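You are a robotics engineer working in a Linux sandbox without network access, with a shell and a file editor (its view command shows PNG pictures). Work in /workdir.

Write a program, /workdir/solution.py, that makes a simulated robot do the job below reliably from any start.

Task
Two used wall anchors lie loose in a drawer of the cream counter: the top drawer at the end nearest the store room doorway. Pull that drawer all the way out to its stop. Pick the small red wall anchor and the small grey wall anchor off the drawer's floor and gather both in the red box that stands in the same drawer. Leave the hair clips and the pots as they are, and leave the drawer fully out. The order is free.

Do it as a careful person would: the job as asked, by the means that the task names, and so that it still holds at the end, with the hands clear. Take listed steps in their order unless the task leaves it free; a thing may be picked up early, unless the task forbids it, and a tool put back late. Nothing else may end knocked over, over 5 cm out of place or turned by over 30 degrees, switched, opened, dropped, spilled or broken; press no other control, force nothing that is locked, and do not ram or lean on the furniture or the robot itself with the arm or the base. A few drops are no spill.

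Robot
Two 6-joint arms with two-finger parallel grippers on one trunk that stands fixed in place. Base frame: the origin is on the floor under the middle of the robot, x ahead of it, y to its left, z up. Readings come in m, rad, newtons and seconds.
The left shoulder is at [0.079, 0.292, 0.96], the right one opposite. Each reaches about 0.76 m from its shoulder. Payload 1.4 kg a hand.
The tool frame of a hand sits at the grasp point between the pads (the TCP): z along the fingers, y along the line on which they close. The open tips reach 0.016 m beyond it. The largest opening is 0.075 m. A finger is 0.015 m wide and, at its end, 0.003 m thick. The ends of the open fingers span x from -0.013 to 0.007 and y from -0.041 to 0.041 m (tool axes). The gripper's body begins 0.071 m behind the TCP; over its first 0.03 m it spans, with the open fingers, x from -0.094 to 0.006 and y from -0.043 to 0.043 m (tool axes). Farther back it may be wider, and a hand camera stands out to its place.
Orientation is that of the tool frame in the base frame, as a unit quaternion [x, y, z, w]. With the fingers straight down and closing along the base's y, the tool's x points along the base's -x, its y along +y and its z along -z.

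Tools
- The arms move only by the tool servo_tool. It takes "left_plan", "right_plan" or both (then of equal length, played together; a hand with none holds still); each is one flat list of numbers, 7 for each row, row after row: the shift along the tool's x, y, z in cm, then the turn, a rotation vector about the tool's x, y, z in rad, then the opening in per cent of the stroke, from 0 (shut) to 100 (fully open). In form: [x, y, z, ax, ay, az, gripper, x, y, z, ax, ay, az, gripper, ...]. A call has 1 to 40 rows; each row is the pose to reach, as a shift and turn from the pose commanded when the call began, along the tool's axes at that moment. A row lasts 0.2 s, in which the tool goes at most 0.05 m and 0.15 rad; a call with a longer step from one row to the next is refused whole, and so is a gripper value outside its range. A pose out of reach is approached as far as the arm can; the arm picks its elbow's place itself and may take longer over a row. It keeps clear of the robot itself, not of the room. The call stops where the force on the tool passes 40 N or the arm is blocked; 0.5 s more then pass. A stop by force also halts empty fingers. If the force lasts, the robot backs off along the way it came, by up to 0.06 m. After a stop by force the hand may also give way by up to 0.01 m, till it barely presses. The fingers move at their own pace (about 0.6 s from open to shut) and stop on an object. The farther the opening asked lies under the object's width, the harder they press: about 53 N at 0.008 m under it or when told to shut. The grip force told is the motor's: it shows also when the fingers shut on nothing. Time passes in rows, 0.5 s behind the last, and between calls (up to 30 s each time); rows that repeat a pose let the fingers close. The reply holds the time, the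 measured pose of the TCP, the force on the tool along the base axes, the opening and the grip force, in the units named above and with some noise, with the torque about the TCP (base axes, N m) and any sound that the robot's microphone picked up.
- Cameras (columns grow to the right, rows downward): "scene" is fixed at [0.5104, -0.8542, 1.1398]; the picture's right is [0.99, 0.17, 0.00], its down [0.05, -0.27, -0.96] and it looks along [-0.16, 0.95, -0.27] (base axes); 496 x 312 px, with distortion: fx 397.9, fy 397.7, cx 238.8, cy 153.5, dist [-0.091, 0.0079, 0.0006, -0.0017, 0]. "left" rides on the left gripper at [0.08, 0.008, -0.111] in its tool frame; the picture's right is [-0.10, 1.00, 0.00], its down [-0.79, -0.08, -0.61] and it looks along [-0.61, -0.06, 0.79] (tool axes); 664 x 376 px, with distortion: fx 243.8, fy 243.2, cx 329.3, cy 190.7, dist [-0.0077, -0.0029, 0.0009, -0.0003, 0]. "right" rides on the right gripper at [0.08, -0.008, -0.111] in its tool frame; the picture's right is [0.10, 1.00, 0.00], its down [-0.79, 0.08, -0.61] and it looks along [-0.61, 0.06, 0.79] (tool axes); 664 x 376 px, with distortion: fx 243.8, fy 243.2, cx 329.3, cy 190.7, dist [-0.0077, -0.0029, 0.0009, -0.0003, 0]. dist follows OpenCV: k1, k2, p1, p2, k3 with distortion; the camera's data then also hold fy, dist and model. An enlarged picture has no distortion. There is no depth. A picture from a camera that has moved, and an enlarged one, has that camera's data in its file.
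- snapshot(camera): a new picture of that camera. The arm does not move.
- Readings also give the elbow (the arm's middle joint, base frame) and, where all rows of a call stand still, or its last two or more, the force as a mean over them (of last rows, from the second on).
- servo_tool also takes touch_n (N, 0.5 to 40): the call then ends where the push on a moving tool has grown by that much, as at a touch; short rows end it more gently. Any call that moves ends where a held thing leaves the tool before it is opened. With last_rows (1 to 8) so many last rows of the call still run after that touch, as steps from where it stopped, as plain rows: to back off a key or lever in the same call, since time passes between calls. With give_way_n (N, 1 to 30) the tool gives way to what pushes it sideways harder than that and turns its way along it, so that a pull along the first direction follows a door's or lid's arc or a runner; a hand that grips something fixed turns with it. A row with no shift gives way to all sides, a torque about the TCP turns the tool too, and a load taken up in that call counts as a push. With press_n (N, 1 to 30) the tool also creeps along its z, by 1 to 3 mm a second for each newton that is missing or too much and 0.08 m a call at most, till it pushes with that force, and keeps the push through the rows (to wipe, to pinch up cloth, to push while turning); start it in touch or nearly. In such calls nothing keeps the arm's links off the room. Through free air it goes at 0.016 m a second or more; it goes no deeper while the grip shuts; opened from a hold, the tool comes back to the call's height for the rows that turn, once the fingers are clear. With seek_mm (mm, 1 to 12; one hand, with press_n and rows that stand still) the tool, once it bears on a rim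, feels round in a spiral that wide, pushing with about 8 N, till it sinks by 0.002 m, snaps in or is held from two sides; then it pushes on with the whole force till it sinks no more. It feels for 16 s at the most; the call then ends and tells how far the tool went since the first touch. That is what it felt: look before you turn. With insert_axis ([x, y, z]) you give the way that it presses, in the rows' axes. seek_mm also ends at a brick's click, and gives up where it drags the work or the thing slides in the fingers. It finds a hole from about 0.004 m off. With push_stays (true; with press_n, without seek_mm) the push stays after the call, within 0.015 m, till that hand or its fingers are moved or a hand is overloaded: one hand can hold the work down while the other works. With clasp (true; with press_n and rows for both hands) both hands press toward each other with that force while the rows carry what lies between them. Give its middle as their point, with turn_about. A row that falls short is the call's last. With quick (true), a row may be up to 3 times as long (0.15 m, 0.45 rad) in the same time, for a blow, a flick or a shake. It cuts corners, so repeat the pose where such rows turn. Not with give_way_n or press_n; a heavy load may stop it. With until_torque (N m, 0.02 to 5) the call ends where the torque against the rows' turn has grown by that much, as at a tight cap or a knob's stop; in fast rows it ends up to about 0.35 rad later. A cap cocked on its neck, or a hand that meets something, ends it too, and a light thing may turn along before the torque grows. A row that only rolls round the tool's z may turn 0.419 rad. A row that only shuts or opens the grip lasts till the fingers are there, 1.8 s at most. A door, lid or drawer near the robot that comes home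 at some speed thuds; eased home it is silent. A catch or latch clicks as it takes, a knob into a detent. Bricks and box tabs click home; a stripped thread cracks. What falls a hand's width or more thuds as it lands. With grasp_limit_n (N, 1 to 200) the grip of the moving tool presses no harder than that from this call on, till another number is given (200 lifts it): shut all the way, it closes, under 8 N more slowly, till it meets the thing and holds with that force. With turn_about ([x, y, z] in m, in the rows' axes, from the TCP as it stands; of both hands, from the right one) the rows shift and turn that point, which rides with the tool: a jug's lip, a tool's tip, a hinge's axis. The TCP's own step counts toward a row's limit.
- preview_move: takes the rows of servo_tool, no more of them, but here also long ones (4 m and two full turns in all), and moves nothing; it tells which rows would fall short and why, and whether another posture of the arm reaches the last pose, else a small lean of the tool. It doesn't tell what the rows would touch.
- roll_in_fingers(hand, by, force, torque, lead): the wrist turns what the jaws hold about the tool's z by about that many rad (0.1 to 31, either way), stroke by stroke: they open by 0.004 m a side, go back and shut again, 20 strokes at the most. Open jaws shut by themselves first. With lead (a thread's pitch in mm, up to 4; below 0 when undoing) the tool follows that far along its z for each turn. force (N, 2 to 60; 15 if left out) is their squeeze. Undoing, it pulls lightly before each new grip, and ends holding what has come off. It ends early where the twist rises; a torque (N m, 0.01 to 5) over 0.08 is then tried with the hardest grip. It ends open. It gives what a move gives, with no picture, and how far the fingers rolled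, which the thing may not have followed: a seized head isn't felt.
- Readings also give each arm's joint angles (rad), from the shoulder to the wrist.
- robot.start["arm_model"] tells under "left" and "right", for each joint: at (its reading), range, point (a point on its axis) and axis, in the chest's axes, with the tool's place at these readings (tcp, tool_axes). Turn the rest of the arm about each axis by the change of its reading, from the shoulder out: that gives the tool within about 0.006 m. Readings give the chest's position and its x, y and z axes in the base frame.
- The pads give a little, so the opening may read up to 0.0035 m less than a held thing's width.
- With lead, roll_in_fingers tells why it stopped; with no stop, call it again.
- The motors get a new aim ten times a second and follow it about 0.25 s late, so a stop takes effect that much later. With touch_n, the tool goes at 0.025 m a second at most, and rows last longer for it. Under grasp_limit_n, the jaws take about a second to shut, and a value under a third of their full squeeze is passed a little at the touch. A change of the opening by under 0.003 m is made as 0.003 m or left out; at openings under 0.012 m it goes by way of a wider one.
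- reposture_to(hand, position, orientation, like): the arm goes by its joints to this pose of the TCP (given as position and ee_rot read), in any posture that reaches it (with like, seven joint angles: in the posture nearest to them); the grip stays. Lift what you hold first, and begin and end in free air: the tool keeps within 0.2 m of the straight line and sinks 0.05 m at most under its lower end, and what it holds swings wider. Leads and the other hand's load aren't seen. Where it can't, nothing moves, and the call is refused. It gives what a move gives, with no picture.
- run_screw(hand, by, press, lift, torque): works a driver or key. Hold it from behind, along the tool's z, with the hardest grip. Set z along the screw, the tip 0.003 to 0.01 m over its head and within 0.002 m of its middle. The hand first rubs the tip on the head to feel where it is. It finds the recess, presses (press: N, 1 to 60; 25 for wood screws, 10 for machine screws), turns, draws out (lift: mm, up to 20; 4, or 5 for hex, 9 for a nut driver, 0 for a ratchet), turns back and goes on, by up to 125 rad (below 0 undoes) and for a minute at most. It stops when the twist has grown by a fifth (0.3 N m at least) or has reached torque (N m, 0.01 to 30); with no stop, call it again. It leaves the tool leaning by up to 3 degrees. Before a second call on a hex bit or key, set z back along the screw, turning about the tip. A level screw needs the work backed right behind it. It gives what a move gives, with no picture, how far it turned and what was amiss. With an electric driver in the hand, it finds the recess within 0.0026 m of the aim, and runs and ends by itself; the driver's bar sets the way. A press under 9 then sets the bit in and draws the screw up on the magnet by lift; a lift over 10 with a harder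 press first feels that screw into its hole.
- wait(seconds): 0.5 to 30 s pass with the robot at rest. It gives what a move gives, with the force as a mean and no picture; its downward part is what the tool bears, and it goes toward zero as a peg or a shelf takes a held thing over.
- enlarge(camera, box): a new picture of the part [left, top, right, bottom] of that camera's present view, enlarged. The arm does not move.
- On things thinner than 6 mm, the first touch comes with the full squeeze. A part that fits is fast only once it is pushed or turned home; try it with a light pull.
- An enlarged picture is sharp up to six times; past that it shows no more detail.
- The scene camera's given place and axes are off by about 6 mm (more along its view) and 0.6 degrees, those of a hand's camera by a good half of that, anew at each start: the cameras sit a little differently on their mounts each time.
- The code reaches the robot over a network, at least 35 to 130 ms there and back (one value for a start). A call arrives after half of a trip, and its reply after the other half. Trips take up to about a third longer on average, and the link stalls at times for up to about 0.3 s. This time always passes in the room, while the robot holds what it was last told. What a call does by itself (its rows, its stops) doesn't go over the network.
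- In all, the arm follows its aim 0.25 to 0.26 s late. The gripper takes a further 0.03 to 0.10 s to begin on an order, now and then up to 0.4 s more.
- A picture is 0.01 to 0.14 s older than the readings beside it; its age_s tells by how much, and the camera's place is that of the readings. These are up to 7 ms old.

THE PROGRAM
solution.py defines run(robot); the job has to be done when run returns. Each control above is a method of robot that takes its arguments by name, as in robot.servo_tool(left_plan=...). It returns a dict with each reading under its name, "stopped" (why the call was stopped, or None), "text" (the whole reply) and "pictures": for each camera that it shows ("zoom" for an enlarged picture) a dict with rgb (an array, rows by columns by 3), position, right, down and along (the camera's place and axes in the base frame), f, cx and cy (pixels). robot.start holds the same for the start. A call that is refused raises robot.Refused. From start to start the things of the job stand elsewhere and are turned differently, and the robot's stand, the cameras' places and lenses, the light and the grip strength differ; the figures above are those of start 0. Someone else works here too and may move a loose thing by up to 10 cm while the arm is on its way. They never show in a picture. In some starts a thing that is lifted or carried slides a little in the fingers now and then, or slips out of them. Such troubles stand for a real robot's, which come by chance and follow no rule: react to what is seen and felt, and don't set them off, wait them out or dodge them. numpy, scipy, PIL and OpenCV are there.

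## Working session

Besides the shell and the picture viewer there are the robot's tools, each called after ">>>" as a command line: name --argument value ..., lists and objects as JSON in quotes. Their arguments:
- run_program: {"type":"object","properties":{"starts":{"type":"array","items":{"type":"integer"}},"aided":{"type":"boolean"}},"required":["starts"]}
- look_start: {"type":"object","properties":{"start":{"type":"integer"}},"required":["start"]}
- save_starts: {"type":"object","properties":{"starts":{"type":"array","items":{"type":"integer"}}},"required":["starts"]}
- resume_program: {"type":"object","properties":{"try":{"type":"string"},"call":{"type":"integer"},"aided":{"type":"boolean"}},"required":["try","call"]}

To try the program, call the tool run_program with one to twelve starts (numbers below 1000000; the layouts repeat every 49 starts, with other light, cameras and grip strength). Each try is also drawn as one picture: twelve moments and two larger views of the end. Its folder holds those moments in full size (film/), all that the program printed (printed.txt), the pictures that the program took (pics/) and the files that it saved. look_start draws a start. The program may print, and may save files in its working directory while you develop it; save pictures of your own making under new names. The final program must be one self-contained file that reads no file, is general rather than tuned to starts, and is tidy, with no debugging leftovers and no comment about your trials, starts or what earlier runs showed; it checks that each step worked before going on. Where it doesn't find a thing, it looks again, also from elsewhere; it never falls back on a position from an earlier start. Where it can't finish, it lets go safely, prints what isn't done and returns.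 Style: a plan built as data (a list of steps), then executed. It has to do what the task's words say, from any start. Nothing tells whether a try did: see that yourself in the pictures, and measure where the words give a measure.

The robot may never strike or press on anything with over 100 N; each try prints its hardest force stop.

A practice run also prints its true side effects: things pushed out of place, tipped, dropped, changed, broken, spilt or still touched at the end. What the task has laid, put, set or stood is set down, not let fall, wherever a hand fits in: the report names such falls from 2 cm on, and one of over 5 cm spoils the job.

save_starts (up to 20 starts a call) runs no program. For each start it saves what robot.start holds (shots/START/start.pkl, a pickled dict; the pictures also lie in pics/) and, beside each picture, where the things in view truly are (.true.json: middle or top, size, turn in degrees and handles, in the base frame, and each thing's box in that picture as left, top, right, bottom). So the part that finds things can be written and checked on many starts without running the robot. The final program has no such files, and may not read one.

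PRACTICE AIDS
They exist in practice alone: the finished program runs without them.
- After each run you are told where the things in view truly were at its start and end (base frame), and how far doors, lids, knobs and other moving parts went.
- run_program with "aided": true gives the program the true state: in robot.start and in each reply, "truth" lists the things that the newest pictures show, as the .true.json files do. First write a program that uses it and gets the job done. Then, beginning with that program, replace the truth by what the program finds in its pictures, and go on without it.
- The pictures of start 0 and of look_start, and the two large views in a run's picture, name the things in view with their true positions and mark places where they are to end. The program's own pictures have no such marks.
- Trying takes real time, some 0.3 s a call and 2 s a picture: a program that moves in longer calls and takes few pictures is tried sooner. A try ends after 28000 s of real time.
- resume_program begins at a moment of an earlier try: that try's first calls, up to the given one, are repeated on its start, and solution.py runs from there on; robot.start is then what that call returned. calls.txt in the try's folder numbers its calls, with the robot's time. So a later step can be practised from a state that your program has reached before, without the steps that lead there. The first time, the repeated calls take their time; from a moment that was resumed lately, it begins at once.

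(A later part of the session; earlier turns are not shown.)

```bash
cd /workdir; cat src/b_see.py
```

```text
# ------------------------------------------------------------------------------- pictures and where they are from

class View:
    """An undistorted hand picture; `pose` is its camera's and `out` the drawer's, once they are fitted."""

    def __init__(self, hand, picture):
        self.hand = hand
        self.lens = np.array([[picture["f"], 0, picture["cx"]],
                              [0, picture.get("fy", picture["f"]), picture["cy"]], [0, 0, 1]])
        self.rgb = cv2.undistort(picture["rgb"], self.lens, np.array(picture.get("dist", np.zeros(5))))
        axes = Rotation.from_matrix(np.transpose([picture["right"], picture["down"], picture["along"]]))
        self.told = frame(picture["position"], axes.as_matrix())
        level = np.log(self.rgb.astype(np.float32) + 12)
        self.tones = np.dstack([level.mean(2), level[..., 0] - level[..., 2], level[..., 0] - level[..., 1]])
        self.blocked = self.pose = self.out = self.fit = None

    def pixels(self, points, camera=None):
        local = carried(inv(self.pose if camera is None else camera), points)
        return local[..., :2] / np.maximum(local[..., 2:], 1e-3) * self.lens.diagonal()[:2] + self.lens[:2, 2]

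    def mask_hand(self, mount, opening):
        self.blocked = np.ones(self.rgb.shape[:2], np.uint8)
        self.blocked[5:-5, 5:-5] = 0
        for part in finger_points(opening, 1), finger_points(opening, -1), body_points(opening):
            hull = cv2.convexHull(self.pixels(part, mount).round().astype(np.int32))
            cv2.fillConvexPoly(self.blocked, hull, 1)
            cv2.polylines(self.blocked, [hull], True, 1, 7)

    def in_sight(self, pixels):
        return lookup(self.blocked, pixels) == 0


def lookup(image, pixels):
    """The image at the nearest pixels; places beyond its border read as the border."""
    whole = np.clip(pixels + 0.5, 0, [image.shape[1] - 1, image.shape[0] - 1]).astype(int)
    return image[whole[..., 1], whole[..., 0]]


def sample(image, pixels):
    """The image between its pixels, at a two-dimensional array of places."""
    return cv2.remap(image, np.clip(pixels, -1e4, 1e4).astype(np.float32), None, cv2.INTER_LINEAR,
                     borderMode=cv2.BORDER_REPLICATE)


def fit_mount(view, mount, opening):
    """Where the camera truly sits on the hand, from the outline of the open fingers."""
    z = np.arange(0.011, -0.03, -0.002)
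    inner = np.c_[np.interp(z, [-0.03, 0, 0.011], [-0.0365, -0.0156, -0.0065]), np.full_like(z, opening / 2), z]
    outer = np.c_[np.full_like(z, FINGER_FRONT), opening / 2 + np.interp(z, FINGER_Z, FINGER_THICK), z]
    points, normals = [], []
    for side, (edge, outward) in product((1, -1), ((inner, -1), (outer, 1))):
        points.append(edge * [1, side, 1])
        normal = unit(np.gradient(view.pixels(points[-1], mount), axis=0))[:, ::-1] * [1, -1]
        normals.append(normal * np.sign(normal[:, :1]) * side * outward)
    points, normals = np.concatenate(points), np.concatenate(normals)
    shade = cv2.GaussianBlur(np.sqrt(view.rgb.max(2).astype(np.float32)), (0, 0), 1.2)
    slope = np.dstack(np.gradient(shade)[::-1])
    for span, count in (0.011, 23), (0.001, 9):
        tries = shifted(mount, grid(*[np.linspace(-span, span, count)] * 3))
        mount = tries[np.tanh(dot(sample(slope, view.pixels(points, tries)), normals) / 2).sum(1).argmax()]
    return mount


class Lines:
    """The straight lines of a picture, most of which run along the counter's axes."""

    def __init__(self, view):
        grey = cv2.cvtColor(view.rgb, cv2.COLOR_RGB2GRAY)
        found = cv2.createLineSegmentDetector(cv2.LSD_REFINE_STD, 0.8, 0.6, 1.0).detect(grey)[0]
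        ends = np.zeros((0, 2, 2)) if found is None else found.reshape(-1, 2, 2).astype(float)
        self.ends = ends[(norm(ends[:, 0] - ends[:, 1]) > 12) & view.in_sight(ends.mean(1))]
        self.length = norm(self.ends[:, 0] - self.ends[:, 1])
        rays = unit(np.concatenate([self.ends, np.ones((len(self.ends), 2, 1))], 2) @ inv(view.lens).T)
        self.normal, self.middle = unit(np.cross(rays[:, 0], rays[:, 1])), unit(rays.sum(1))
        self.shape = grey.shape

    def skew(self, camera):
        """The angle between each line and each of the counter's axes."""
        axes = np.swapaxes(camera[..., :3, :3], -1, -2)
        return np.abs(self.normal @ axes) / np.sqrt(np.maximum(1 - (self.middle @ axes) ** 2, 0.01))

    def agreement(self, camera):
        return np.exp(-0.5 * (self.skew(camera).min(-1) / 0.025) ** 2) @ self.length

    def nearness(self, camera):
        """For each of the counter's axes, how near each pixel is to a line along it."""
        maps = []
        for along in (self.skew(camera) < 0.03 + 1.5 / self.length[:, None]).T:
            canvas = np.ones(self.shape, np.uint8)
            cv2.polylines(canvas, list(self.ends[along].round().astype(np.int32)), False, 0)
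            maps.append(np.exp(-0.5 * (cv2.distanceTransform(canvas, cv2.DIST_L2, 3) / 3.5) ** 2))
        return maps


Fit = namedtuple("Fit", "step information found expected support surprise")


class EdgeFit:
    """Fits a picture to the counter's edges. A step is seven numbers: the camera's shift and turn from where it is
    expected, and the drawer's shift; `spread` is their covariance beforehand."""

    def __init__(self, view, lines, camera, out, spread, things):
        self.view, self.lines, self.camera, self.out, self.spread = view, lines, camera, out, spread
        self.shut, self.things = out < 0.02, things - [out, 0, 0]
        self.kinds, self.starts, self.ends = counter_edges(out, self.shut)
        _, starts, ends = counter_edges(out + 1, self.shut)
        self.slides = starts - self.starts, ends - self.ends
        self.random = np.random.default_rng(0)

    def places(self, edge, part, step):
        share = part[:, None]
        slide = self.slides[0][edge] * (1 - share) + self.slides[1][edge] * share
        return self.starts[edge] * (1 - share) + self.ends[edge] * share + slide * step[..., 6, None, None]

    def pixels(self, edge, part, step):
        return self.view.pixels(self.places(edge, part, step), self.camera @ nudge(step))

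    def unhidden(self, edge, part, step):
        blocks = np.r_[furniture(self.out + step[6])[:1 if self.shut else None], self.things]
        return ~hidden((self.camera @ nudge(step))[:3, 3], self.places(edge, part, step), blocks)

    def search_turn(self):
        """The step after which the picture's lines run along the counter's axes, and the spread that is left."""
        spread = self.spread[3:6, 3:6]
        whiten = inv(np.linalg.cholesky(spread))
        tries = self.random.multivariate_normal(np.zeros(3), 1.5 * spread, 4000)
        merit = self.lines.agreement(self.camera @ pose(turn=tries)) - 10 * norm(tries @ whiten.T) ** 2
        turn = least_squares(
            lambda w: np.r_[self.lines.skew(self.camera @ pose(turn=w)).min(-1) * self.lines.length, 0.4 * whiten @ w],
            tries[merit.argmax()], loss="cauchy", f_scale=0.4).x
        gain = self.spread[:, 3:6] @ inv(spread + 0.004**2 * np.eye(3))
        return gain @ turn, self.spread - gain @ self.spread[3:6]

    def search_place(self, step, spread):
        """The few most likely steps around this one after which the counter's edges lie on the picture's lines."""
        counts = np.ceil(norm(self.ends - self.starts) / np.where(self.kinds == "bar", 0.012, 0.03)).astype(int)
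        edge = np.repeat(np.arange(len(counts)), counts)
        part = np.concatenate([(np.arange(n) + 0.5) / n for n in counts])
        keep = self.unhidden(edge, part, step)
        edge, part = edge[keep], part[keep]
        axis = np.abs(self.ends - self.starts).argmax(1)[edge]
        nearness = np.dstack(self.lines.nearness(self.camera @ nudge(step))) - 0.2
        nearness[self.view.blocked > 0] = 0
        weight = inv(spread)

        def merit(steps):
            near = lookup(nearness, self.pixels(edge, part, steps))[:, np.arange(len(edge)), axis]
            return near.sum(1) - 0.5 * dot((steps - step) @ weight, steps - step)

        batches = 30 if np.trace(spread) > 0.05**2 else 3
        tries = self.random.multivariate_normal(step, 1.5 * spread, (batches, 1000))
        best = tries.reshape(-1, 7)[np.argsort(np.concatenate([merit(batch) for batch in tries]))[-4 * batches:]]
        for size in 0.012, 0.006, 0.003:
            jitter = self.random.multivariate_normal(np.zeros(7), inv(weight + np.eye(7) / size**2), (len(best), 60))
            jitter[:, 0] = 0
            best = np.array([tries[merit(tries).argmax()] for tries in best[:, None] + jitter])
        chosen = []
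        for candidate in best[np.argsort(-merit(best))]:
            if all(norm(candidate - other) > 0.008 for other in chosen):
                chosen.append(candidate)
        return chosen[:3]

    def stations(self, step):
        """Places on the edges in sight, about ten pixels apart."""
        shape = len(self.kinds), 300
        edge, part = np.repeat(np.arange(shape[0]), shape[1]), np.tile(np.linspace(0, 1, shape[1]), shape[0])
        pixels = self.pixels(edge, part, step)
        seen = (self.view.in_sight(pixels) & self.unhidden(edge, part, step)).reshape(shape)
        run = np.cumsum(norm(np.diff(pixels.reshape(*shape, 2), axis=1)) * seen[:, 1:] * seen[:, :-1], axis=1)
        chosen = np.pad(np.diff((run + 6) // 10) > 0, ((0, 0), (2, 0))).ravel()
        return edge[chosen], part[chosen]

    def measure(self, edge, part, step, window):
        """Where each edge crosses the normal through its station, and how plain it is there."""
        kind, at = self.kinds[edge], self.pixels(edge, part, step)
        along = unit(self.pixels(edge, part + 1e-3, step) - at)
        normal = along[:, ::-1] * [-1, 1]
        depth = carried(inv(self.camera @ nudge(step)), self.places(edge, part, step))[:, 2]
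        radius = (kind == "bar") * HANDLE_RADIUS * self.view.lens[0, 0] / np.maximum(depth, 0.05)
        reach = int(window + radius.max() + 4)
        offsets = np.arange(-reach, reach + 0.1, 0.5)
        across = at[:, None] + offsets[:, None] * normal[:, None]
        profile = np.mean([sample(self.view.tones, across + k * along[:, None]) for k in range(-4, 5, 2)], 0)
        slope = 2 * gaussian_filter1d(profile, 1.6, axis=1, order=1)
        response = np.select([kind[:, None] == k for k in ("gap", "wood", "soft")],
                             [12 * gaussian_filter1d(profile[..., 0], 2, axis=1, order=2), 2 * np.abs(slope[..., 1]),
                              np.abs(slope[..., 0])], norm(slope * [1, 1.5, 1.5]))
        for k in np.flatnonzero(radius):
            response[k] = np.sqrt(np.interp(offsets + radius[k], offsets, response[k])
                                  * np.interp(offsets - radius[k], offsets, response[k]))
        left, middle, right, offsets = response[:, :-2], response[:, 1:-1], response[:, 2:], offsets[1:-1]
        peaks = middle * (middle >= left) * (middle >= right) * self.view.in_sight(across[:, 1:-1])
        peaks *= np.exp(-(offsets / window) ** 2) * (np.abs(offsets) <= window)
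        best = np.arange(len(edge)), peaks.argmax(1)
        offset = offsets[best[1]] + 0.25 * (left - right)[best] / np.minimum((left - 2 * middle + right)[best], -1e-9)
        plain = (peaks[best] > 0.012) * np.tanh(middle[best] / 0.06) / (1 + np.isin(kind, ("soft", "bar")))
        return at + np.clip(offset, -window, window)[:, None] * normal, normal, plain

    def refine(self, step):
        prior, probes = inv(self.spread), np.r_[[np.zeros(7)], 1e-5 * np.eye(7)]
        for window in 7, 5, 4, 3:
            edge, part = self.stations(step)
            if len(edge) < 10:
                return Fit(step, None, 0, 0, 0, 0)
            target, normal, plain = self.measure(edge, part, step, window)
            for _ in range(4):
                misses = dot(self.pixels(edge, part, step + probes) - target, normal)
                miss, slope = misses[0], (misses[1:] - misses[0]) / 1e-5
                weight = (plain / 0.8) ** 2 / (1 + (miss / max(0.7, window / 4)) ** 2)
                weight /= 1 + np.where(self.kinds[edge] == "soft", 1.2, 0.15) ** 2 * np.bincount(edge, weight)[edge]
                information = slope * weight @ slope.T
                step = step - np.linalg.solve(information + prior, slope @ (weight * miss) + prior @ step)
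        found = (plain > 0) & (np.abs(miss) < np.where(self.kinds[edge] == "soft", 2, 1))
        return Fit(step, information, found.sum(), len(edge), plain @ found, step @ prior @ step)

    def fits(self):
        steps = self.search_place(*self.search_turn())
        if np.trace(self.spread) < 0.05**2:
            steps += [np.zeros(7)] + self.search_place(np.zeros(7), self.spread)
        return [self.refine(step) for step in steps]


class Estimate:
    """A Kalman filter over the counter's place (x, y, turn), the drawer's travel and, for each arm, the offsets of
    its joints and the shift and turn of its base."""

    OUT = 3
    OFFSETS = {"left": slice(4, 10), "right": slice(16, 22)}
    BASE = {"left": slice(10, 16), "right": slice(22, 28)}
    PICTURE_NOISE = np.diag([0.0007] * 3 + [0.002] * 3 + [0.0005]) ** 2

    def __init__(self):
        self.state = np.r_[0.6, np.zeros(27)]
        self.spread = np.diag([0.12, 0.18, 0.2, 0.0003] + ([0.05] * 6 + [0.007] * 3 + [0.012] * 3) * 2) ** 2
        self.mount, self.seen_at, self.located = {}, {}, False

    @property
    def out(self):
        return self.state[self.OUT]

    def set_out(self, out, doubt):
        self.state[self.OUT] = out
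        self.spread[self.OUT] = self.spread[:, self.OUT] = 0
        self.spread[self.OUT, self.OUT] = doubt**2

    def robot_frame(self, state=None):
        x, y, turn = (self.state if state is None else state)[:3]
        return inv(pose((x, y, 0), (0, 0, turn)))

    def arm_frame(self, hand, state=None):
        state = self.state if state is None else state
        return self.robot_frame(state) @ pose(arm_base(hand)) @ nudge(state[self.BASE[hand]]) @ pose(-arm_base(hand))

    def tool(self, hand, q, state=None):
        """Where the tool truly is when the joints read q."""
        state = self.state if state is None else state
        return self.arm_frame(hand, state) @ arm_chain(hand, q + state[self.OFFSETS[hand]])[0]

    def joints(self, hand, tool):
        """What the joints read when the tool truly has this pose, and how much room they have left there."""
        true = arm_joints(hand, inv(self.arm_frame(hand)) @ tool)
        read = true - self.state[self.OFFSETS[hand]]
        return read, np.minimum(joint_room(true), joint_room(read))

    def linearised(self, hand, q, state):
        states = state + np.r_[[np.zeros(len(state))], 1e-5 * np.eye(len(state))]
        cameras = np.array([self.tool(hand, q, s) for s in states]) @ self.mount[hand]
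        return cameras[0], np.c_[between(cameras[0], cameras[1:]) / 1e-5, np.arange(len(state)) == self.OUT].T

    def doubt(self, hand):
        """How far the camera may be from where its last picture was taken to be."""
        slope = self.linearised(hand, self.seen_at[hand], self.state)[1][:3]
        return np.sqrt(np.trace(slope @ self.spread @ slope.T))

    def drift(self, hand, q):
        """The offsets change with the posture, and the drawer may creep."""
        index = np.arange(len(self.state))[self.OFFSETS[hand]]
        self.spread[index, index] += 0.002**2 + 0.008**2 * np.abs(q - self.seen_at.get(hand, q))
        self.spread[self.OUT, self.OUT] += 0.0003**2
        self.seen_at[hand] = q

    def likely_turns(self, view, lines):
        """The ways the counter may face, from the directions of the picture's lines."""
        tilt = np.arange(-0.15, 0.16, 0.025)
        tries = grid(np.arange(-np.pi / 4, np.pi / 4, 0.025), tilt, tilt)
        cameras = frame(np.zeros(3), Rotation.from_euler("ZYX", tries).as_matrix()) @ view.told
        turns = np.pi / 2 * np.arange(-1, 2) - tries[lines.agreement(cameras).argmax(), 0]
        return turns[np.abs(turns) < 1.3]

    def take(self, view, q, things):
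        """Fits the view and learns from it; tells whether it fitted. At first the counter is sought all over."""
        self.drift(view.hand, q)
        view.pose, view.out = self.tool(view.hand, q) @ self.mount[view.hand], self.out
        lines, fits = Lines(view), []
        for turn in [self.state[2]] if self.located else self.likely_turns(view, lines):
            state = np.r_[self.state[:2], turn, self.state[3:]]
            camera, slope = self.linearised(view.hand, q, state)
            fitter = EdgeFit(view, lines, camera, self.out, slope @ self.spread @ slope.T + self.PICTURE_NOISE, things)
            fits += [(fit, camera, state) for fit in fitter.fits()]
        fit, camera, state = max(fits, key=lambda f: 2 * f[0].support - 0.5 * f[0].expected - 1.5 * f[0].surprise)
        view.fit = fit
        least, share = (30, 0.6) if self.located else (100, 0.8)
        if fit.found < max(least, share * fit.expected) or fit.surprise > 50:
            return False
        view.pose, view.out = camera @ nudge(fit.step), self.out + fit.step[6]
        noise, self.state, self.located = inv(fit.information + np.eye(7)) + self.PICTURE_NOISE, state, True
        for _ in range(4):
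            camera, slope = self.linearised(view.hand, q, self.state)
            gain = self.spread @ slope.T @ inv(slope @ self.spread @ slope.T + noise)
            miss = np.r_[between(camera, view.pose), view.out - self.out]
            self.state = state + gain @ (miss + slope @ (self.state - state))
        self.spread -= gain @ slope @ self.spread
        self.spread = (self.spread + self.spread.T) / 2
        return True
```

```bash
cd /workdir; cat tools/dev.py tools/dev2.py tools/mock.py tools/t27.py tools/t28.py tools/f.sh tools/sm.py tools/endpic.py; ls runs | tail -30
```

```text
# ======== dev tail
import pickle as _pk, time as _tm, traceback as _tb
np.set_printoptions(precision=1, suppress=True, linewidth=220)
_print = print
def print(*a):
    with open('log.txt', 'a') as f: _print(*a, file=f)
    if str(a[0]).startswith(('TROUBLE', 'Not done', 'Traceback')): _print(*[str(x)[-600:] for x in a])
def _slim(rep):
    return {k: v for k, v in rep.items() if k != 'arm_model'}
class _Log:
    def __init__(s, robot):
        s.r = robot; s.start = robot.start; s.Refused = robot.Refused; s.n = 0; s.save('start', {}, robot.start)
    def save(s, name, kw, rep):
        _pk.dump((name, kw, _slim(rep)), open(f'call{s.n:03d}.pkl', 'wb')); s.n += 1
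        if 'truth' in rep: s.truth = rep['truth']
    def __getattr__(s, name):
        def f(**kw):
            rep = getattr(s.r, name)(**kw); s.save(name, kw, rep); return rep
        return f
def _wrap(cls, name, after):
    o = getattr(cls, name)
    def f(self, *a, **k):
        t = _tm.process_time(); r = o(self, *a, **k); after(self, r, _tm.process_time() - t, *a, **k); return r
    setattr(cls, name, f)
def _who():
    return '<'.join(f.name for f in _tb.extract_stack()[::-1] if f.name in Job.__dict__ or f.name in('settle','travel','back_off','grip','park'))
def _play(j, r, t, hand, legs, *a, **k):
    T = j.tool(hand); A = j.aimed(hand)
    print(f"#{j.robot.n-1} t{j.reply['clock']:.0f} {hand[0]} {_who()} legs{len(legs)} at", (T[:3, 3] + [j.estimate.out, 0, 0]) * 1000, 'lag', (T - A)[:3, 3] * 1000, '%.1fd' % np.degrees(norm(between(T, A)[3:])),
          'F', np.array(j.reply[hand + '_ft_force']), 'w %.1f' % (1000 * j.width(hand)), r or '', [k for k in j.reply if 'reach' in k or 'meet' in k or 'sound' in k or 'heard' in k] or '')
def _truth(j):
    out = []
    D = [t for t in j.robot.start.get('truth', []) if 'far right top drawer' in t['name']]
    if not D: return ''
    a = -np.array(D[0]['axis']); a /= norm(a); A = np.array([a, np.cross(UP, a), UP]).T; o = np.array(D[0]['handles'][0]) * [1, 1, 0]
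    d = [t['now'] for t in j.robot.truth if 'far right top drawer' in t['name']]
    d = d[0] if d else j.estimate.out
    for t in j.robot.truth:
        if 'anchor' in t['name'] or 'spent' in t['name']:
            X = A.T @ (np.array(t['centre']) - o) + [d, 0, 0]
            out.append('%s(%.0f %.0f %.0f y%.0f)' % (t['name'][0], *(X * 1000), (t['yaw'] - np.degrees(np.arctan2(a[1], a[0]))) % 180))
    return 'TRUE out %.1f ' % (d * 1000) + ' '.join(out)
def _look(j, r, t, hand):
    v = j.last_view[hand]; c = j.contents; f = v.fit
    print(f"#{j.robot.n-1} LOOK {hand[0]} {r} {f.found}/{f.expected} chi{f.surprise:.0f} step", f.step[:3] * 1000, np.degrees(f.step[3:6]), 'out %.1f' % (1000 * j.estimate.out), 
          '' if c.box is None else 'box(%.0f %.0f y%.0f)' % (c.box[0] * 1000, c.box[1] * 1000, np.degrees(c.box[2]) % 180),
          *['%s(%.0f %.0f y%.0f n%d)' % (k, *(a.centre * 1000), np.degrees(a.angle) % 180, a.sightings) for k, a in c.anchors.items() if a], 'pots', np.ravel(c.pots) * 1000, _truth(j), '%.1fs' % t)
    _pk.dump(dict(hand=hand, pose=v.pose, out=v.out, mount=j.estimate.mount[hand], w=j.width(hand), fitted=r), open(f'look{j.robot.n-1:03d}.pkl', 'wb'))
_wrap(Hands, 'play', _play); _wrap(Hands, 'look', _look)
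_wrap(Job, 'plan_grasp', lambda j, r, t, *a: r and print('  GRASP', r.hand, 'yaw,lean,roll', j.note[:3], 'off', j.note[3] * 1000, 'open', r.pinch.opening, 'cost %.2f' % r.cost, 'z %.1f' % (r.pose[2, 3] * 1000), '%.1fs' % t))
_wrap(Job, 'plan_release', lambda j, r, t: print('  RELEASE', j.note[:2] * 1000, j.note[2:], 'z %.1f' % (r[2, 3] * 1000), '%.1fs' % t))
_run = run
def run(robot):
    try: _run(_Log(robot))
    except Exception: print(_tb.format_exc())


# ======== trouble injection (tests the recovery)
_rng = None
_plain = _Log.__getattr__
def _getattr(s, name):
    f = _plain(s, name)
    if name != 'servo_tool': return f
    def g(**kw):
        key = 'left_plan' if 'left_plan' in kw else 'right_plan'
        rows = np.reshape(kw[key], (-1, 7)).copy()
        if '<carry_to_box' in '<' + _who() and rows[0, 6] == 0 and _left['slip'] > 0 and _rng.random() < 0.4:
            _left['slip'] -= 1
            k = _rng.integers(3, len(rows)); rows = np.r_[rows[:k], [rows[k - 1]] * 4]; rows[k - 1:, 6] = 70 if _job.grasp.pinch.width > 0.02 else 25
            f(**{key: rows.ravel().tolist()}); rep = dict(f(**{key: [0] * 7 * 6}))
            print('TROUBLE injected slip at row', k); rep['stopped'] = 'the held thing left the tool'; return rep
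        return f(**kw)
    return g
_Log.__getattr__ = _getattr
_left = dict(slip=2, anchor=1, box=1)
def _shift():
    return _rng.uniform(0.02, 0.1) * heading(_rng.uniform(0, 6.28))[:2]
_ci = Job.close_in
def _close_in(j, colour):
    if _left['anchor'] and _rng.random() < 0.4:
        _left['anchor'] -= 1; a = j.contents.anchors[colour]
        for _ in range(50):
            b = a._replace(centre=a.centre + _shift())
            if wall_gap(b.centre) > 0.03 and b.centre[0] < 0.35 and j.contents.distance(spare=a)(anchor_points(b)).min() > 0.01: break
        j.contents.anchors[colour] = b; print('TROUBLE injected anchor move', (b.centre - a.centre) * 1000)
    return _ci(j, colour)
Job.close_in = _close_in
_cb = Job.carry_to_box
def _carry(j):
    if _left['box'] and _rng.random() < 0.4:
        _left['box'] -= 1; a = j.contents.box
        for _ in range(50):
            b = a + np.r_[_shift(), 0]
            if wall_gap(box_outline(b)).min() > 0.003 and b[0] < 0.3: break
        j.contents.box = b; print('TROUBLE injected box move', (b - a)[:2] * 1000)
    return _cb(j)
Job.carry_to_box = _carry
_init = Job.__init__
def _new(j, robot):
    global _rng, _job
    _rng, _job = np.random.default_rng(int(robot.start['pictures']['left']['rgb'].sum())), j
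    _init(j, robot)
Job.__init__ = _new
"""kinematic mock with true perception: tests the logic and the planners"""
import sys;sys.path.insert(0,'tools')
import prog
from prog import *
import pickle,time,traceback
np.set_printoptions(precision=1,suppress=True,linewidth=220)
ST=pickle.load(open('shots/0/start.pkl','rb'))
class Robot:
    class Refused(Exception): pass
    def __init__(s,seed,wild=False,slip=0):
        r=s.r=np.random.default_rng(seed);s.slip=slip
        s.stand=np.array([r.choice([.545,.595,.645]),r.choice([0,.05,.1]),0]);s.C=inv(pose((*s.stand[:2],0),(0,0,s.stand[2])))
        s.cmd={h:frame(ST[h+'_position'],Rotation.from_quat(ST[h+'_ee_rot']).as_matrix()) for h in SIDE};s.read=dict(s.cmd)
        s.w={h:STROKE for h in SIDE};s.out=0;s.held={};s.n=0;s.worst=1
        s.pots=[np.array([.405,-.01]),np.array([.405,-.11])]
        s.box=np.array([r.uniform(.126,.165),r.uniform(-.145,-.11),r.uniform(0,np.pi)])
        y0=r.uniform(-.01,.05);s.clips=grid(np.arange(.09,.275,.03),[y0,y0+.076])
        s.clutter=((np.abs(MAP[:,:,None]-s.clips)<[.007,.029]).all(-1)).any(-1)
        s.anch={}
        for c in COLOURS:
            while True:
                a=Anchor(r.uniform([.08,-.21],[.37,.21]) if wild else r.uniform([.23,-.2],[.36,0]),r.uniform(0,np.pi),2);P=anchor_points(a)
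                C=Contents();C.box,C.pots,C.clutter=s.box,s.pots,s.clutter
                if C.distance()(P).min()>0.006 and np.abs(P[:,1]).max()<INNER_SIDE-0.005 and P[:,0].min()>INNER_FRONT+.005 and norm(a.centre-s.box[:2])>.05 and all(norm(P[:,None]-anchor_points(o)).min()>0.012 for o in s.anch.values()): break
            s.anch[c]=a
    def reply(s,stop=None):
        o={'stopped':stop}
        for h in SIDE: o.update({h+'_position':s.read[h][:3,3],h+'_ee_rot':Rotation.from_matrix(s.read[h][:3,:3]).as_quat(),h+'_grip_width':s.w[h]})
        return o
    def wait(s,**k): return s.reply()
    def servo_tool(s,**k):
        s.n+=1;h='left' if 'left_plan' in k else 'right';rows=np.reshape(k[h+'_plan'],(-1,7));base=s.cmd[h];prev=np.zeros(6)
        assert len(rows)<=40 and 0<=rows[:,6].min() and rows[:,6].max()<=100
        for row in rows:
            st=row[:6]/[100,100,100,1,1,1];d=between(nudge(prev),nudge(st));prev=st
            assert norm(d[:3])<=0.05 and norm(d[3:])<=0.15,d
            s.cmd[h]=base@nudge(st);T=s.C@s.cmd[h];op=row[6]/100*STROKE
            assert joint_room(arm_joints(h,s.cmd[h]))>-0.01 or T[0,3]<-0.3,('out of reach',T[:3,3])
            p=T[:3,3]+[s.out,0,0]
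            if op>0: 
                if s.held.get(h) in COLOURS: s.drop(h,T)
                s.held.pop(h,None);s.w[h]=op
            elif h not in s.held:
                if s.w[h]>0.012:
                    if norm(p-[0,0,HANDLE_Z])<0.01: s.held[h]='handle';s.w[h]=.0098
                    for c,a in s.anch.items():
                        if norm(carried(T,np.array([[0,0,.012]]))[0]+[s.out,0,0]-at_height(a.centre,LYING))<0.02:
                            s.held[h]=c;s.loc=carried(inv(T),anchor_points(a)-[s.out,0,0]);s.w[h]=.0074 if s.w[h]<.04 else .037
                    if s.held.get(h) in COLOURS: del s.anch[s.held[h]]
                if h not in s.held: s.w[h]=0
            if s.held.get(h)=='handle': s.out=-T[0,3]
            elif T[2,3]<0.83 and T[2,3]>0.81 and -0.1<p[0]<PANEL_BACK+FINGER_FRONT and s.w[h]==0:
                s.out=min(TRAVEL,PANEL_BACK+FINGER_FRONT-T[0,3]);T[0,3]=PANEL_BACK+FINGER_FRONT-s.out
            s.read[h]=inv(s.C)@T
            if s.held.get(h) in COLOURS and s.r.random()<s.slip:
                s.drop(h,T);s.held.pop(h);s.w[h]=0;print('  slip');return s.reply('held thing left')
        return s.reply()
    def drop(s,h,T):
        P=carried(T,s.loc)+[s.out,0,0];d=P[-1]-P[0];s.anch[s.held[h]]=Anchor(P.mean(0)[:2],np.arctan2(d[1],d[0]),2)
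    def inbox(s,a): return (np.abs(carried(inv(box_frame(s.box)),at_height(a.centre,0)[None])[0,:2])<BOX_HALF).all()
def look(j,hand):
    R=j.robot;e=j.estimate;e.located=True;e.state[:3]=R.stand;e.set_out(R.out,.001)
    v=View(hand,ST['pictures'][hand]);e.mount[hand]=inv(frame(ST[hand+'_position'],Rotation.from_quat(ST[hand+'_ee_rot']).as_matrix()))@v.told
    v.pose=j.tool(hand)@e.mount[hand];j.last_view[hand]=v;c=j.contents
    if R.out>0.3:
        c.box,c.pots=R.box,R.pots;c.clutter=R.clutter.copy();c.anchors=dict.fromkeys(COLOURS);c.unseen[:]=False
        for k,a in R.anch.items():
            if not R.inbox(a): c.anchors[k]=a;c.clutter|=norm(MAP[:,:,None]-anchor_points(a)[:,:2]).min(-1)<.005
    return True
Hands.look=look
og=Job.plan_grasp
def pg(j,a,c):
    t=time.time();g=og(j,a,c);g and print('  grasp',a.centre*1000,'%.0f'%np.degrees(a.angle),g.hand,j.note[:3],j.note[3]*1000,g.pinch.opening,'cost %.2f %.1fs'%(g.cost,time.time()-t));return g
Job.plan_grasp=pg
if __name__=='__main__':
    for seed in range(int(sys.argv[1]),int(sys.argv[2])):
        R=Robot(seed,'wild' in sys.argv,0.02 if 'slip' in sys.argv else 0);t=time.time();A=dict(R.anch)
        try: run(R)
        except Exception: traceback.print_exc()
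        ok=all(R.inbox(a) for a in R.anch.values()) and len(R.anch)==2 and R.out==TRAVEL
        print(seed,'OK' if ok else 'FAIL',R.stand,'calls',R.n,'%.0fs'%(time.time()-t),'' if ok else [(a.centre*1000,round(np.degrees(a.angle))) for a in A.values()],flush=True)
from mock import *
def setup(stand,box,a):
    R=Robot(0);R.stand=np.array(stand);R.C=inv(pose((*R.stand[:2],0)));R.out=TRAVEL;R.box=np.array([box[0],box[1],np.radians(box[2])])
    R.clutter[:,:270]=False
    R.anch={'grey':Anchor(np.array(a[:2]),np.radians(a[2]),3)}
    j=Job(R);j.look('left');j.look('right');j.parked={'left'};return j
if __name__=='__main__':
  for a in (.332,-.202,18),(.330,-.204,15):
    j=setup([.595,.05,0],(.24,-.146,104),a);an=j.contents.anchors['grey'];things,blocks=j.contents.distance(spare=an),j.blocks(False)
    for pinch,hand in product(PINCHES,SIDE):
        poses,cost,sink=j.pinch_poses(an,pinch);ways=np.stack([shifted(poses,u*UP) for u in (0,.025,HOVER)],1)
        ok=np.flatnonzero(np.isfinite(cost+j.strain(hand,ways).max(1)))
        if not len(ok): print(pinch.opening,hand,'none');continue
        G=np.concatenate([j.clearance(hand,j.estimate.joints(hand,ways[b,0])[0],pinch.opening,blocks,things) for b in np.array_split(ok,1+len(ok)//300)])
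        k=ok[G.argmax()];q=j.estimate.joints(hand,ways[k,0])[0];c,r=arm_balls(hand,q,pinch.opening);T=arm_chain(hand,q)[0];P=carried(j.estimate.arm_frame(hand),c)
        g=np.minimum(things(P+[.39,0,0]),block_distance(P,blocks))-r-.025*norm(c-T[:3,3]);i=g.argmin()
        print(pinch.opening,hand,len(ok),'best gap %.1f'%(G.max()*1000),j.tries[k]*[1,1,1,1000],'cost %.1f'%cost[k],carried(inv(T),c)[i]*1000,(P[i]+[.39,0,0])*1000)
from t27 import *
for a in (.332,-.202,18),(.330,-.207,15),(.332,-.208,0),(.332,-.205,10),(.332,-.205,-10),(.332,-.201,-25),(.332,-.198,45),(.335,-.194,90):
    j=setup([.595,.05,0],(.24,-.146,104),a)
    try: j.take('grey');j.plan_release();print('    ',j.note)
    except Trouble as e: print(a,e)
#!/bin/bash
# f.sh run from to : short log
/workdir/tools/lg.sh $1 $2 $3 330 | grep -v "${4:-settle<\|travel<\|back_off<}" | sed 's/ step \[[^]]*\] \[[^]]*\]//; s/ chi[0-9]*//; s/<line_up<take//; s/ L1 at//; s/yaw,lean,roll //; s/ [0-9.]*s$//; s/stopped in row \([0-9]*\).*/FORCE row \1/; s/put the grey anchor in the box - //' | cut -c1-180
import sys,re,glob
for d in sorted(glob.glob('runs/%s*'%sys.argv[1])):
    L=open(d+'/log.txt').read().split('\n');out=[]
    for l in L:
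        if 'GRASP' in l: m=re.search(r'GRASP (\w)\w+ yaw,lean,roll \[(.*?)\].*open (\S+) cost (\S+)',l);out.append('G%s[%s]o%s c%s'%(m[1],','.join(x.rstrip('.') for x in m[2].split()),m[3][3:],m[4]))
        elif 'RELEASE' in l: m=re.findall(r'\[(.*?)\]',l)[1].split();out.append('R(h%s c%s)'%(m[3].rstrip('.'),m[4]))
        elif l.startswith(('TROUBLE','Not')): out.append('!!'+l[-45:])
        elif re.search(r' w [\d.]+ +\S',l): out.append('STOP:'+l.split()[0]+l.split()[3][:14]+':'+re.search(r' w [\d.]+ +(.*)',l)[1][:40])
        elif 'grip<take' in l or 'grip<let_go' in l or 'touch_down<lower' in l: out.append('w'+re.search(r' w ([\d.]+)',l)[1])
        elif 'LOOK' in l and 'False' in l: out.append('nofit'+l.split()[0])
    print(d[5:],' '.join(out))
# endpic.py run... : the last two pictures of each run
import sys,glob,cv2,numpy as np
rows=[]
for r in sys.argv[1:]:
    P=sorted(p for p in glob.glob('runs/%s/pics/*.png'%r) if 'scene' not in p)[-2:]
    ims=[cv2.imread(p) for p in P]
    cv2.putText(ims[0],r,(5,20),0,.6,(0,255,255),2);rows.append(np.hstack(ims))
cv2.imwrite('view/a.png',np.vstack(rows))
018_start1028
018_start1029
018_start1030
018_start1031
018_start1032
018_start1033
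018_start1034
018_start1035
018_start1049
018_start1053
019_start2009
019_start2011
019_start2015
019_start2018
019_start2021
019_start2027
019_start2034
019_start2040
020_start4901
020_start4903
020_start4907
020_start4908
020_start4913
020_start4915
020_start4916
020_start4937
020_start4938
020_start4950
020_start4962
020_start5011
```

```bash
cd /workdir; cat tools/lg.sh; python tools/sm.py 020 | cut -c1-600; ls runs/020_start4913 | head -30; ls runs/020_start4913/pics | head -80
```

```text
#!/bin/bash
# lg.sh run from to
awk -v a=$2 -v b=$3 '/^#/{n=substr($1,2)+0} n>=a&&n<=b' runs/$1/log.txt | sed 's/ pots \[[^]]*\]//; s/<gather//; s/<line_up<pinch//; s/ legs/ L/; s/  */ /g; s/\[ /[/g' | cut -c1-${4:-215}
020_start4901 Gl[180,20,0]o28 c0.30 Gl[180,20,0]o28 c0.18 w15.2 w7.6 R(h2 c0.6) w7.6 w17.5 Gr[-85,0,0]o64 c4.10 w43.9 w37.3 R(h9 c1.3) w37.3 w47.2
020_start4903 Gl[180,30,4]o28 c0.67 w15.2 w7.6 R(h2 c0.5) w7.2 w17.5 Gr[0,5,-8]o28 c0.93 w14.4 w7.6 R(h2 c1.6) w7.2 w17.5
020_start4907 Gl[180,10,0]o28 c0.19 w15.0 w7.6 R(h2 c1.) w7.6 w17.6 Gr[-95,-5,0]o64 c3.35 w44.1 w37.4 R(h15 c3.6) w37.2 w47.2
020_start4908 Gl[180,10,0]o28 c0.21 w15.2 w7.7 R(h9 c1.5) w8.1 w18.0 Gr[0,-5,-4]o28 c0.63 w14.9 w7.7 R(h9 c2.4) w8.1 w18.0
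020_start4913 Gl[180,10,8]o28 c0.52 w14.9 w6.8 R(h2 c1.) w6.8 w17.7 Gr[160,30,-24]o2 c7.52 w14.9 STOP:#64grip<take<gath:stopped in row 1 (right hand): the force R(h2 c0.8) !!x - the anchor has slipped out of the fingers w18.0 Gr[170,30,-24]o2 c7.95 w14.9 STOP:#83grip<take<gath:stopped in row 2 (right hand): the held  w20.1 !!or in the box - the fingers missed the anchor Gl[150,45,-20]o2 c8.19 w14.9 w0.0 w20.1 !!or in the box - the fingers missed the anchor Gl[150,45,-24]o2 c9.44 w14.9 w0.0 w20.1 !!or in the box - the fingers missed the anchor Gl[150,45,-24]o2 c12.08 STOP:#144touch_down<tak:sto
020_start4915 STOP:#4travel<park<pu:['right hand out of reach, approached as Gr[0,5,0]o28 c0.43 w15.0 w7.5 R(h2 c1.) R(h2 c0.8) w7.5 w17.5 Gr[10,-20,-4]o28 c1.42 w15.9 w7.5 R(h9 c2.1) w7.5 w17.5 STOP:#77travel<park<wi:['right hand out of reach, approached as
020_start4916 Gl[180,20,0]o28 c0.33 Gl[180,20,0]o28 c0.14 w15.1 w7.6 R(h2 c0.6) R(h2 c0.3) w7.6 w17.5 Gl[190,20,-20]o28 c2.61 Gl[190,15,-16]o28 c2.18 w14.6 w6.5 R(h2 c0.6) w6.5 w17.5
020_start4937 Gl[190,-20,-4]o28 c1.14 w14.8 w7.6 R(h9 c2.4) w7.6 w17.5 Gr[-20,5,12]o28 c2.13 Gr[-20,5,12]o28 c1.59 w14.8 w7.2 R(h2 c1.8) w7.2 w17.5
020_start4938 Gl[180,10,0]o28 c0.19 w15.0 w7.5 R(h2 c0.7) w7.5 w17.7 Gr[-85,-5,0]o64 c3.61 w44.2 w37.4 R(h9 c1.5) w37.4 w47.3
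020_start4950 Gl[180,20,0]o28 c0.29 w14.9 w7.7 R(h2 c0.6) w7.9 w18.0 Gr[-85,0,0]o64 c3.79 STOP:#61settle<close_i:stopped in row 4 (right hand): the force !!n the box - something holds up the right hand Gr[180,30,-20]o2 c4.39 Gr[-85,0,0]o64 c3.97 w43.7 w37.6 R(h9 c2.1) w37.6 w47.7
020_start4962 Gl[180,5,8]o28 c0.57 Gl[180,10,8]o28 c0.56 w15.2 w7.1 R(h2 c1.) w7.1 w18.0 Gr[160,30,-24]o2 c7.38 w14.9 w0.0 STOP:#78grip<take<gath:stopped in row 1 (right hand): the force !!or in the box - the fingers missed the anchor Gl[150,45,-24]o2 c12.94 STOP:#96settle<close_i:stopped in row 6 (left hand): the force  w14.9 w0.0 w19.8 !!or in the box - the fingers missed the anchor Gl[170,35,-20]o2 c10.36 w13.9 w0.0 w19.5 !!or in the box - the fingers missed the anchor Gr[180,35,-24]o2 c9.09 w14.9 w6.8 R(h2 c1.) w6.8 w18.0
020_start5011 Gl[180,5,8]o28 c0.57 Gl[180,10,8]o28 c0.56 Gl[0,15,-8]o28 c0.56 w15.0 w7.5 R(h2 c0.6) w6.6 w17.7 Gr[160,30,-24]o2 c7.31 w15.0 w0.0 w20.1 !!or in the box - the fingers missed the anchor Gr[170,30,-20]o2 c7.94 w15.0 w6.6 R(h2 c0.8) w6.6 w17.7
call000.pkl
call001.pkl
call002.pkl
call003.pkl
call004.pkl
call005.pkl
call006.pkl
call007.pkl
call008.pkl
call009.pkl
call010.pkl
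call011.pkl
call012.pkl
call013.pkl
call014.pkl
call015.pkl
call016.pkl
call017.pkl
call018.pkl
call019.pkl
call020.pkl
call021.pkl
call022.pkl
call023.pkl
call024.pkl
call025.pkl
call026.pkl
call027.pkl
call028.pkl
call029.pkl
000_left.json
000_left.png
000_right.json
000_right.png
000_scene.json
000_scene.png
002_left.json
002_left.png
003_right.json
003_right.png
009_left.json
009_left.png
023_left.json
023_left.png
026_left.json
026_left.png
037_left.json
037_left.png
040_left.json
040_left.png
043_left.json
043_left.png
046_left.json
046_left.png
053_left.json
053_left.png
061_left.json
061_left.png
070_left.json
070_left.png
074_right.json
074_right.png
077_right.json
077_right.png
079_right.json
079_right.png
084_right.json
084_right.png
094_right.json
094_right.png
098_right.json
098_right.png
101_right.json
101_right.png
103_right.json
103_right.png
108_right.json
108_right.png
118_left.json
118_left.png
121_left.json
121_left.png
123_left.json
123_left.png
126_left.json
126_left.png
130_left.json
130_left.png
138_left.json
138_left.png
141_left.json
141_left.png
144_right.json
144_right.png
147_right.json
147_right.png
152_left.json
152_left.png
156_left.json
156_left.png
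160_left.json
160_left.png
168_left.json
168_left.png
170_left.json
170_left.png
174_left.json
174_left.png
176_left.json
176_left.png
```

```bash
cd /workdir; tools/f.sh 020_start4913 1 140 | cut -c1-200 | head -120
```

```text
#2 LOOK l True 163/166 out 0.0
#3 LOOK r True 157/160 out 0.0
#6 LOOK l True 148/184 out -0.1
#11 t32 l grip<pull_handle [0.5 -1.5 772.1] lag [-0.2 -2.2 6.1] 0.6d F [-1.8 -1.2 2.3] w 10.2 
#12 t40 l pull_handle [-284.5 -4.6 772.9] lag [15.7 -4.6 1.9] 3.8d F [4.5 -3.1 -1.7] w 10.2 
#13 t42 l pull_handle [1.2 -4.4 773.1] lag [1.2 0.2 0.2] 0.3d F [2.3 -0.5 1. ] w 10.2 
#14 t44 l grip<pull_handle [1.2 -4.3 773.1] lag [1.2 0.3 0.2] 0.3d F [0.7 -1. -0.8] w 38.1 
#16 LOOK l True 125/156 out 278.4 red(326 -52 y53 n1)
#18 LOOK l True 286/309 out 278.9 box(239 -146 y102) red(326 -52 y53 n1)
#21 t72 l draw_to_stop [-19.3 3.8 816.7] lag [13.2 3.8 -4.3] 2.2d F [6. -1.7 -1.7] w 0.0 
#22 t74 l draw_to_stop [-34.6 3.2 816.9] lag [12.9 3.2 -4.1] 2.2d F [6.8 0.2 -1. ] w 0.0 
#23 t76 l draw_to_stop [-49.1 2. 817.3] lag [13.4 2. -3.7] 2.3d F [5.8 -1. -1.8] w 0.0 
#24 t79 l draw_to_stop [-51.6 1.6 818.3] lag [26. 1.6 -2.7] 4.9d F [9.5 0.2 -1.3] w 0.0 
#26 LOOK l True 290/310 out 388.5 box(237 -146 y103) red(326 -52 y53 n1)
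#28 LOOK l True 188/200 out 389.0 box(239 -146 y101) red(322 -55 y57 n2) grey(329 -204 y19 n1)
 GRASP left [180. 10. 8.] off 0.0 open 0.028 cost 0.52 z 715.1
#30 LOOK l True 121/140 out 389.2 box(239 -148 y102) red(323 -56 y58 n3) grey(329 -204 y19 n1)
#32 LOOK l True 102/111 out 389.2 box(239 -147 y102) red(324 -57 y57 n4) grey(329 -204 y19 n1)
#37 LOOK l True 58/62 out 389.2 box(239 -147 y102) red(324 -57 y58 n5) grey(329 -204 y19 n1)
#38 t128 l touch_down<take [324.3 -54.1 714.2] lag [1.8 -2.9 10.7] 0.7d F [2.1 0. 3.8] w 27.9 
#39 t130 l grip<take [323.6 -53.5 713.2] lag [1.1 -2.3 9.7] 0.5d F [4.3 -2.5 2.8] w 14.9 
#40 t132 l grip<take [324.1 -53.6 713.2] lag [1.6 -2.4 9.7] 0.6d F [-6.6 4.7 2.7] w 6.8 
 RELEASE [12. 0.] [0. 20. 0. 2. 1.] z 720.1
#41 t136 l carry_to_box [320.7 -51.7 772.8] lag [-2.8 2.5 -10.4] 1.0d F [0. 0.2 -1.7] w 6.8 
#43 LOOK l True 145/178 out 389.3 box(239 -147 y103) grey(329 -204 y19 n1)
#47 t156 l touch_down<lower [230.5 -136.3 719.9] lag [2.7 -1.7 9.1] 0.6d F [0.1 0.7 1.6] w 6.8 
#48 t158 l grip<let_go [229.9 -136. 717.7] lag [2.1 -1.4 6.9] 0.6d F [0.6 -0.5 0.8] w 17.7 
#50 LOOK l True 147/177 out 389.3 box(240 -146 y102) grey(329 -204 y19 n1)
#53 LOOK r True 145/161 out 389.2 box(240 -146 y102) grey(332 -202 y17 n2)
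 GRASP right [160. 30. -24.] off 10.0 open 0.02 cost 7.52 z 716.7
#55 LOOK r True 167/171 out 389.2 box(240 -146 y102) grey(332 -202 y17 n2)
#57 LOOK r True 78/88 out 389.1 box(238 -146 y104) grey(335 -201 y21 n3)
#61 LOOK r True 30/30 out 389.0 box(238 -146 y104) grey(335 -201 y21 n3)
#62 t212 r touch_down<take [336.4 -191.4 716.2] lag [1.3 4.6 13.9] 0.6d F [-4.8 -1.8 5.4] w 19.8 
#63 t214 r grip<take [338.3 -190.6 715.2] lag [3.3 5.4 12.9] 1.1d F [-3.8 -0.9 5. ] w 14.9 
#64 t215 r grip<take [339.6 -190.2 719.2] lag [4.6 5.7 16.9] 1.4d F [0.6 -0.8 0.2] w 6.8 FORCE row 1
 RELEASE [-12. 9.] [0. 20. -10. 2. 0.8] z 726.3
#65 t219 r carry_to_box [335.9 -189.7 788.9] lag [-1. 1. 4.1] 0.8d F [0.5 -0.4 -1.9] w 0.0 
TROUBLE the anchor has slipped out of the fingers
#66 t221 r grip<let_go<recover [337. -188.6 792. ] lag [0.1 2.1 7.2] 0.5d F [2.7 1.5 -1.1] w 18.0 
#69 LOOK r True 251/276 out 388.9 box(241 -148 y104) grey(334 -200 y7 n1)
#72 LOOK r True 202/215 out 388.8 box(238 -146 y105) grey(332 -201 y7 n2)
 GRASP right [170. 30. -24.] off 4.999999999999999 open 0.02 cost 7.95 z 716.7
#74 LOOK r True 163/169 out 388.7 box(238 -146 y105) grey(332 -201 y7 n2)
#76 LOOK r True 77/85 out 388.6 box(239 -146 y104) grey(332 -201 y7 n2)
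#80 LOOK r True 24/26 out 388.6 box(239 -146 y104) grey(332 -201 y7 n2)
#81 t277 r touch_down<take [330.2 -192.4 716.4] lag [4.6 1.4 11.7] 0.7d F [-2.8 -0.9 4.8] w 19.8 
#82 t279 r grip<take [330.1 -192.5 715.5] lag [4.5 1.3 10.8] 0.7d F [-3.6 -0.3 3.5] w 14.9 
#83 t281 r grip<take [334.2 -191.8 719.8] lag [8.6 2. 15. ] 2.1d F [0.3 0.9 -0.6] w 0.0 FORCE row 2
#84 t283 r grip<take [334.1 -191.4 719.7] lag [8.5 2.4 14.9] 2.1d F [-1. 0.1 0. ] w 20.1 
TROUBLE the fingers missed the anchor
#89 LOOK l True 250/262 out 388.6 box(239 -146 y103) grey(336 -204 y172 n1)
#91 LOOK l True 210/225 out 388.7 box(240 -145 y104) grey(335 -203 y173 n2)
 GRASP left [150. 45. -20.] off 0.0 open 0.02 cost 8.19 z 714.7
#93 LOOK l True 173/198 out 388.8 box(240 -145 y104) grey(335 -203 y173 n2)
#95 LOOK l True 106/118 out 388.6 box(240 -145 y104) grey(338 -205 y169 n3)
#99 LOOK l True 36/42 out 388.5 box(240 -145 y104) grey(338 -205 y169 n3)
#100 t342 l touch_down<take [337.2 -192.9 717.3] lag [9.3 5.3 7.6] 1.1d F [-6.1 6.5 4.2] w 20.1 
#101 t344 l grip<take [337.3 -193.8 718.2] lag [9.4 4.5 8.5] 1.3d F [-2.2 2. 3.1] w 14.9 
#102 t346 l grip<take [338.5 -196.7 719.9] lag [10.6 1.5 10.2] 1.8d F [-3.4 2.7 3.9] w 0.0 
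#103 t349 l grip<take [343.9 -193.1 720.8] lag [16.1 5.2 11.1] 2.6d F [2.2 -1.4 -0.6] w 20.1 
TROUBLE the fingers missed the anchor
#106 LOOK l True 242/251 out 388.7 box(240 -145 y104)
#108 LOOK l True 269/280 out 388.7 box(239 -147 y105)
#111 LOOK r True 238/273 out 388.7 box(238 -149 y105) grey(336 -204 y173 n1)
#113 LOOK r True 127/139 out 388.7 box(238 -149 y105) grey(335 -205 y172 n2)
 GRASP left [150. 45. -24.] off -5.0 open 0.02 cost 9.44 z 715.0
#117 LOOK l True 154/183 out 388.6 box(238 -149 y105) grey(335 -205 y172 n2)
#121 LOOK l True 89/109 out 388.5 box(238 -149 y105) grey(339 -204 y169 n3)
#124 LOOK l True 40/49 out 388.4 box(238 -149 y105) grey(339 -204 y169 n3)
#125 t454 l touch_down<take [329.9 -191.3 716. ] lag [1.4 -1.8 8.8] 0.2d F [-5.5 6.5 5.6] w 19.8 
#126 t456 l grip<take [331.2 -191.9 716. ] lag [2.6 -2.4 8.8] 0.5d F [-5.9 4.7 4. ] w 14.9 
#127 t458 l grip<take [334.4 -192.6 718.3] lag [5.8 -3.1 11.1] 1.4d F [-3.9 3.4 3.5] w 0.0 
#128 t461 l grip<take [338.2 -190.6 719. ] lag [9.7 -1.1 11.8] 1.7d F [3.9 -1.6 -1.1] w 20.1 
TROUBLE the fingers missed the anchor
#131 LOOK l True 242/257 out 388.3 box(235 -145 y100) grey(334 -208 y176 n1)
#133 LOOK l True 203/217 out 388.2 box(236 -144 y99) grey(333 -207 y177 n2)
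 GRASP left [150. 45. -24.] off 0.0 open 0.02 cost 12.08 z 715.0
#136 LOOK l True 151/177 out 388.1 box(236 -144 y99) grey(333 -207 y177 n2)
#138 LOOK l True 77/110 out 387.9 box(236 -144 y99) grey(335 -208 y174 n3)
```

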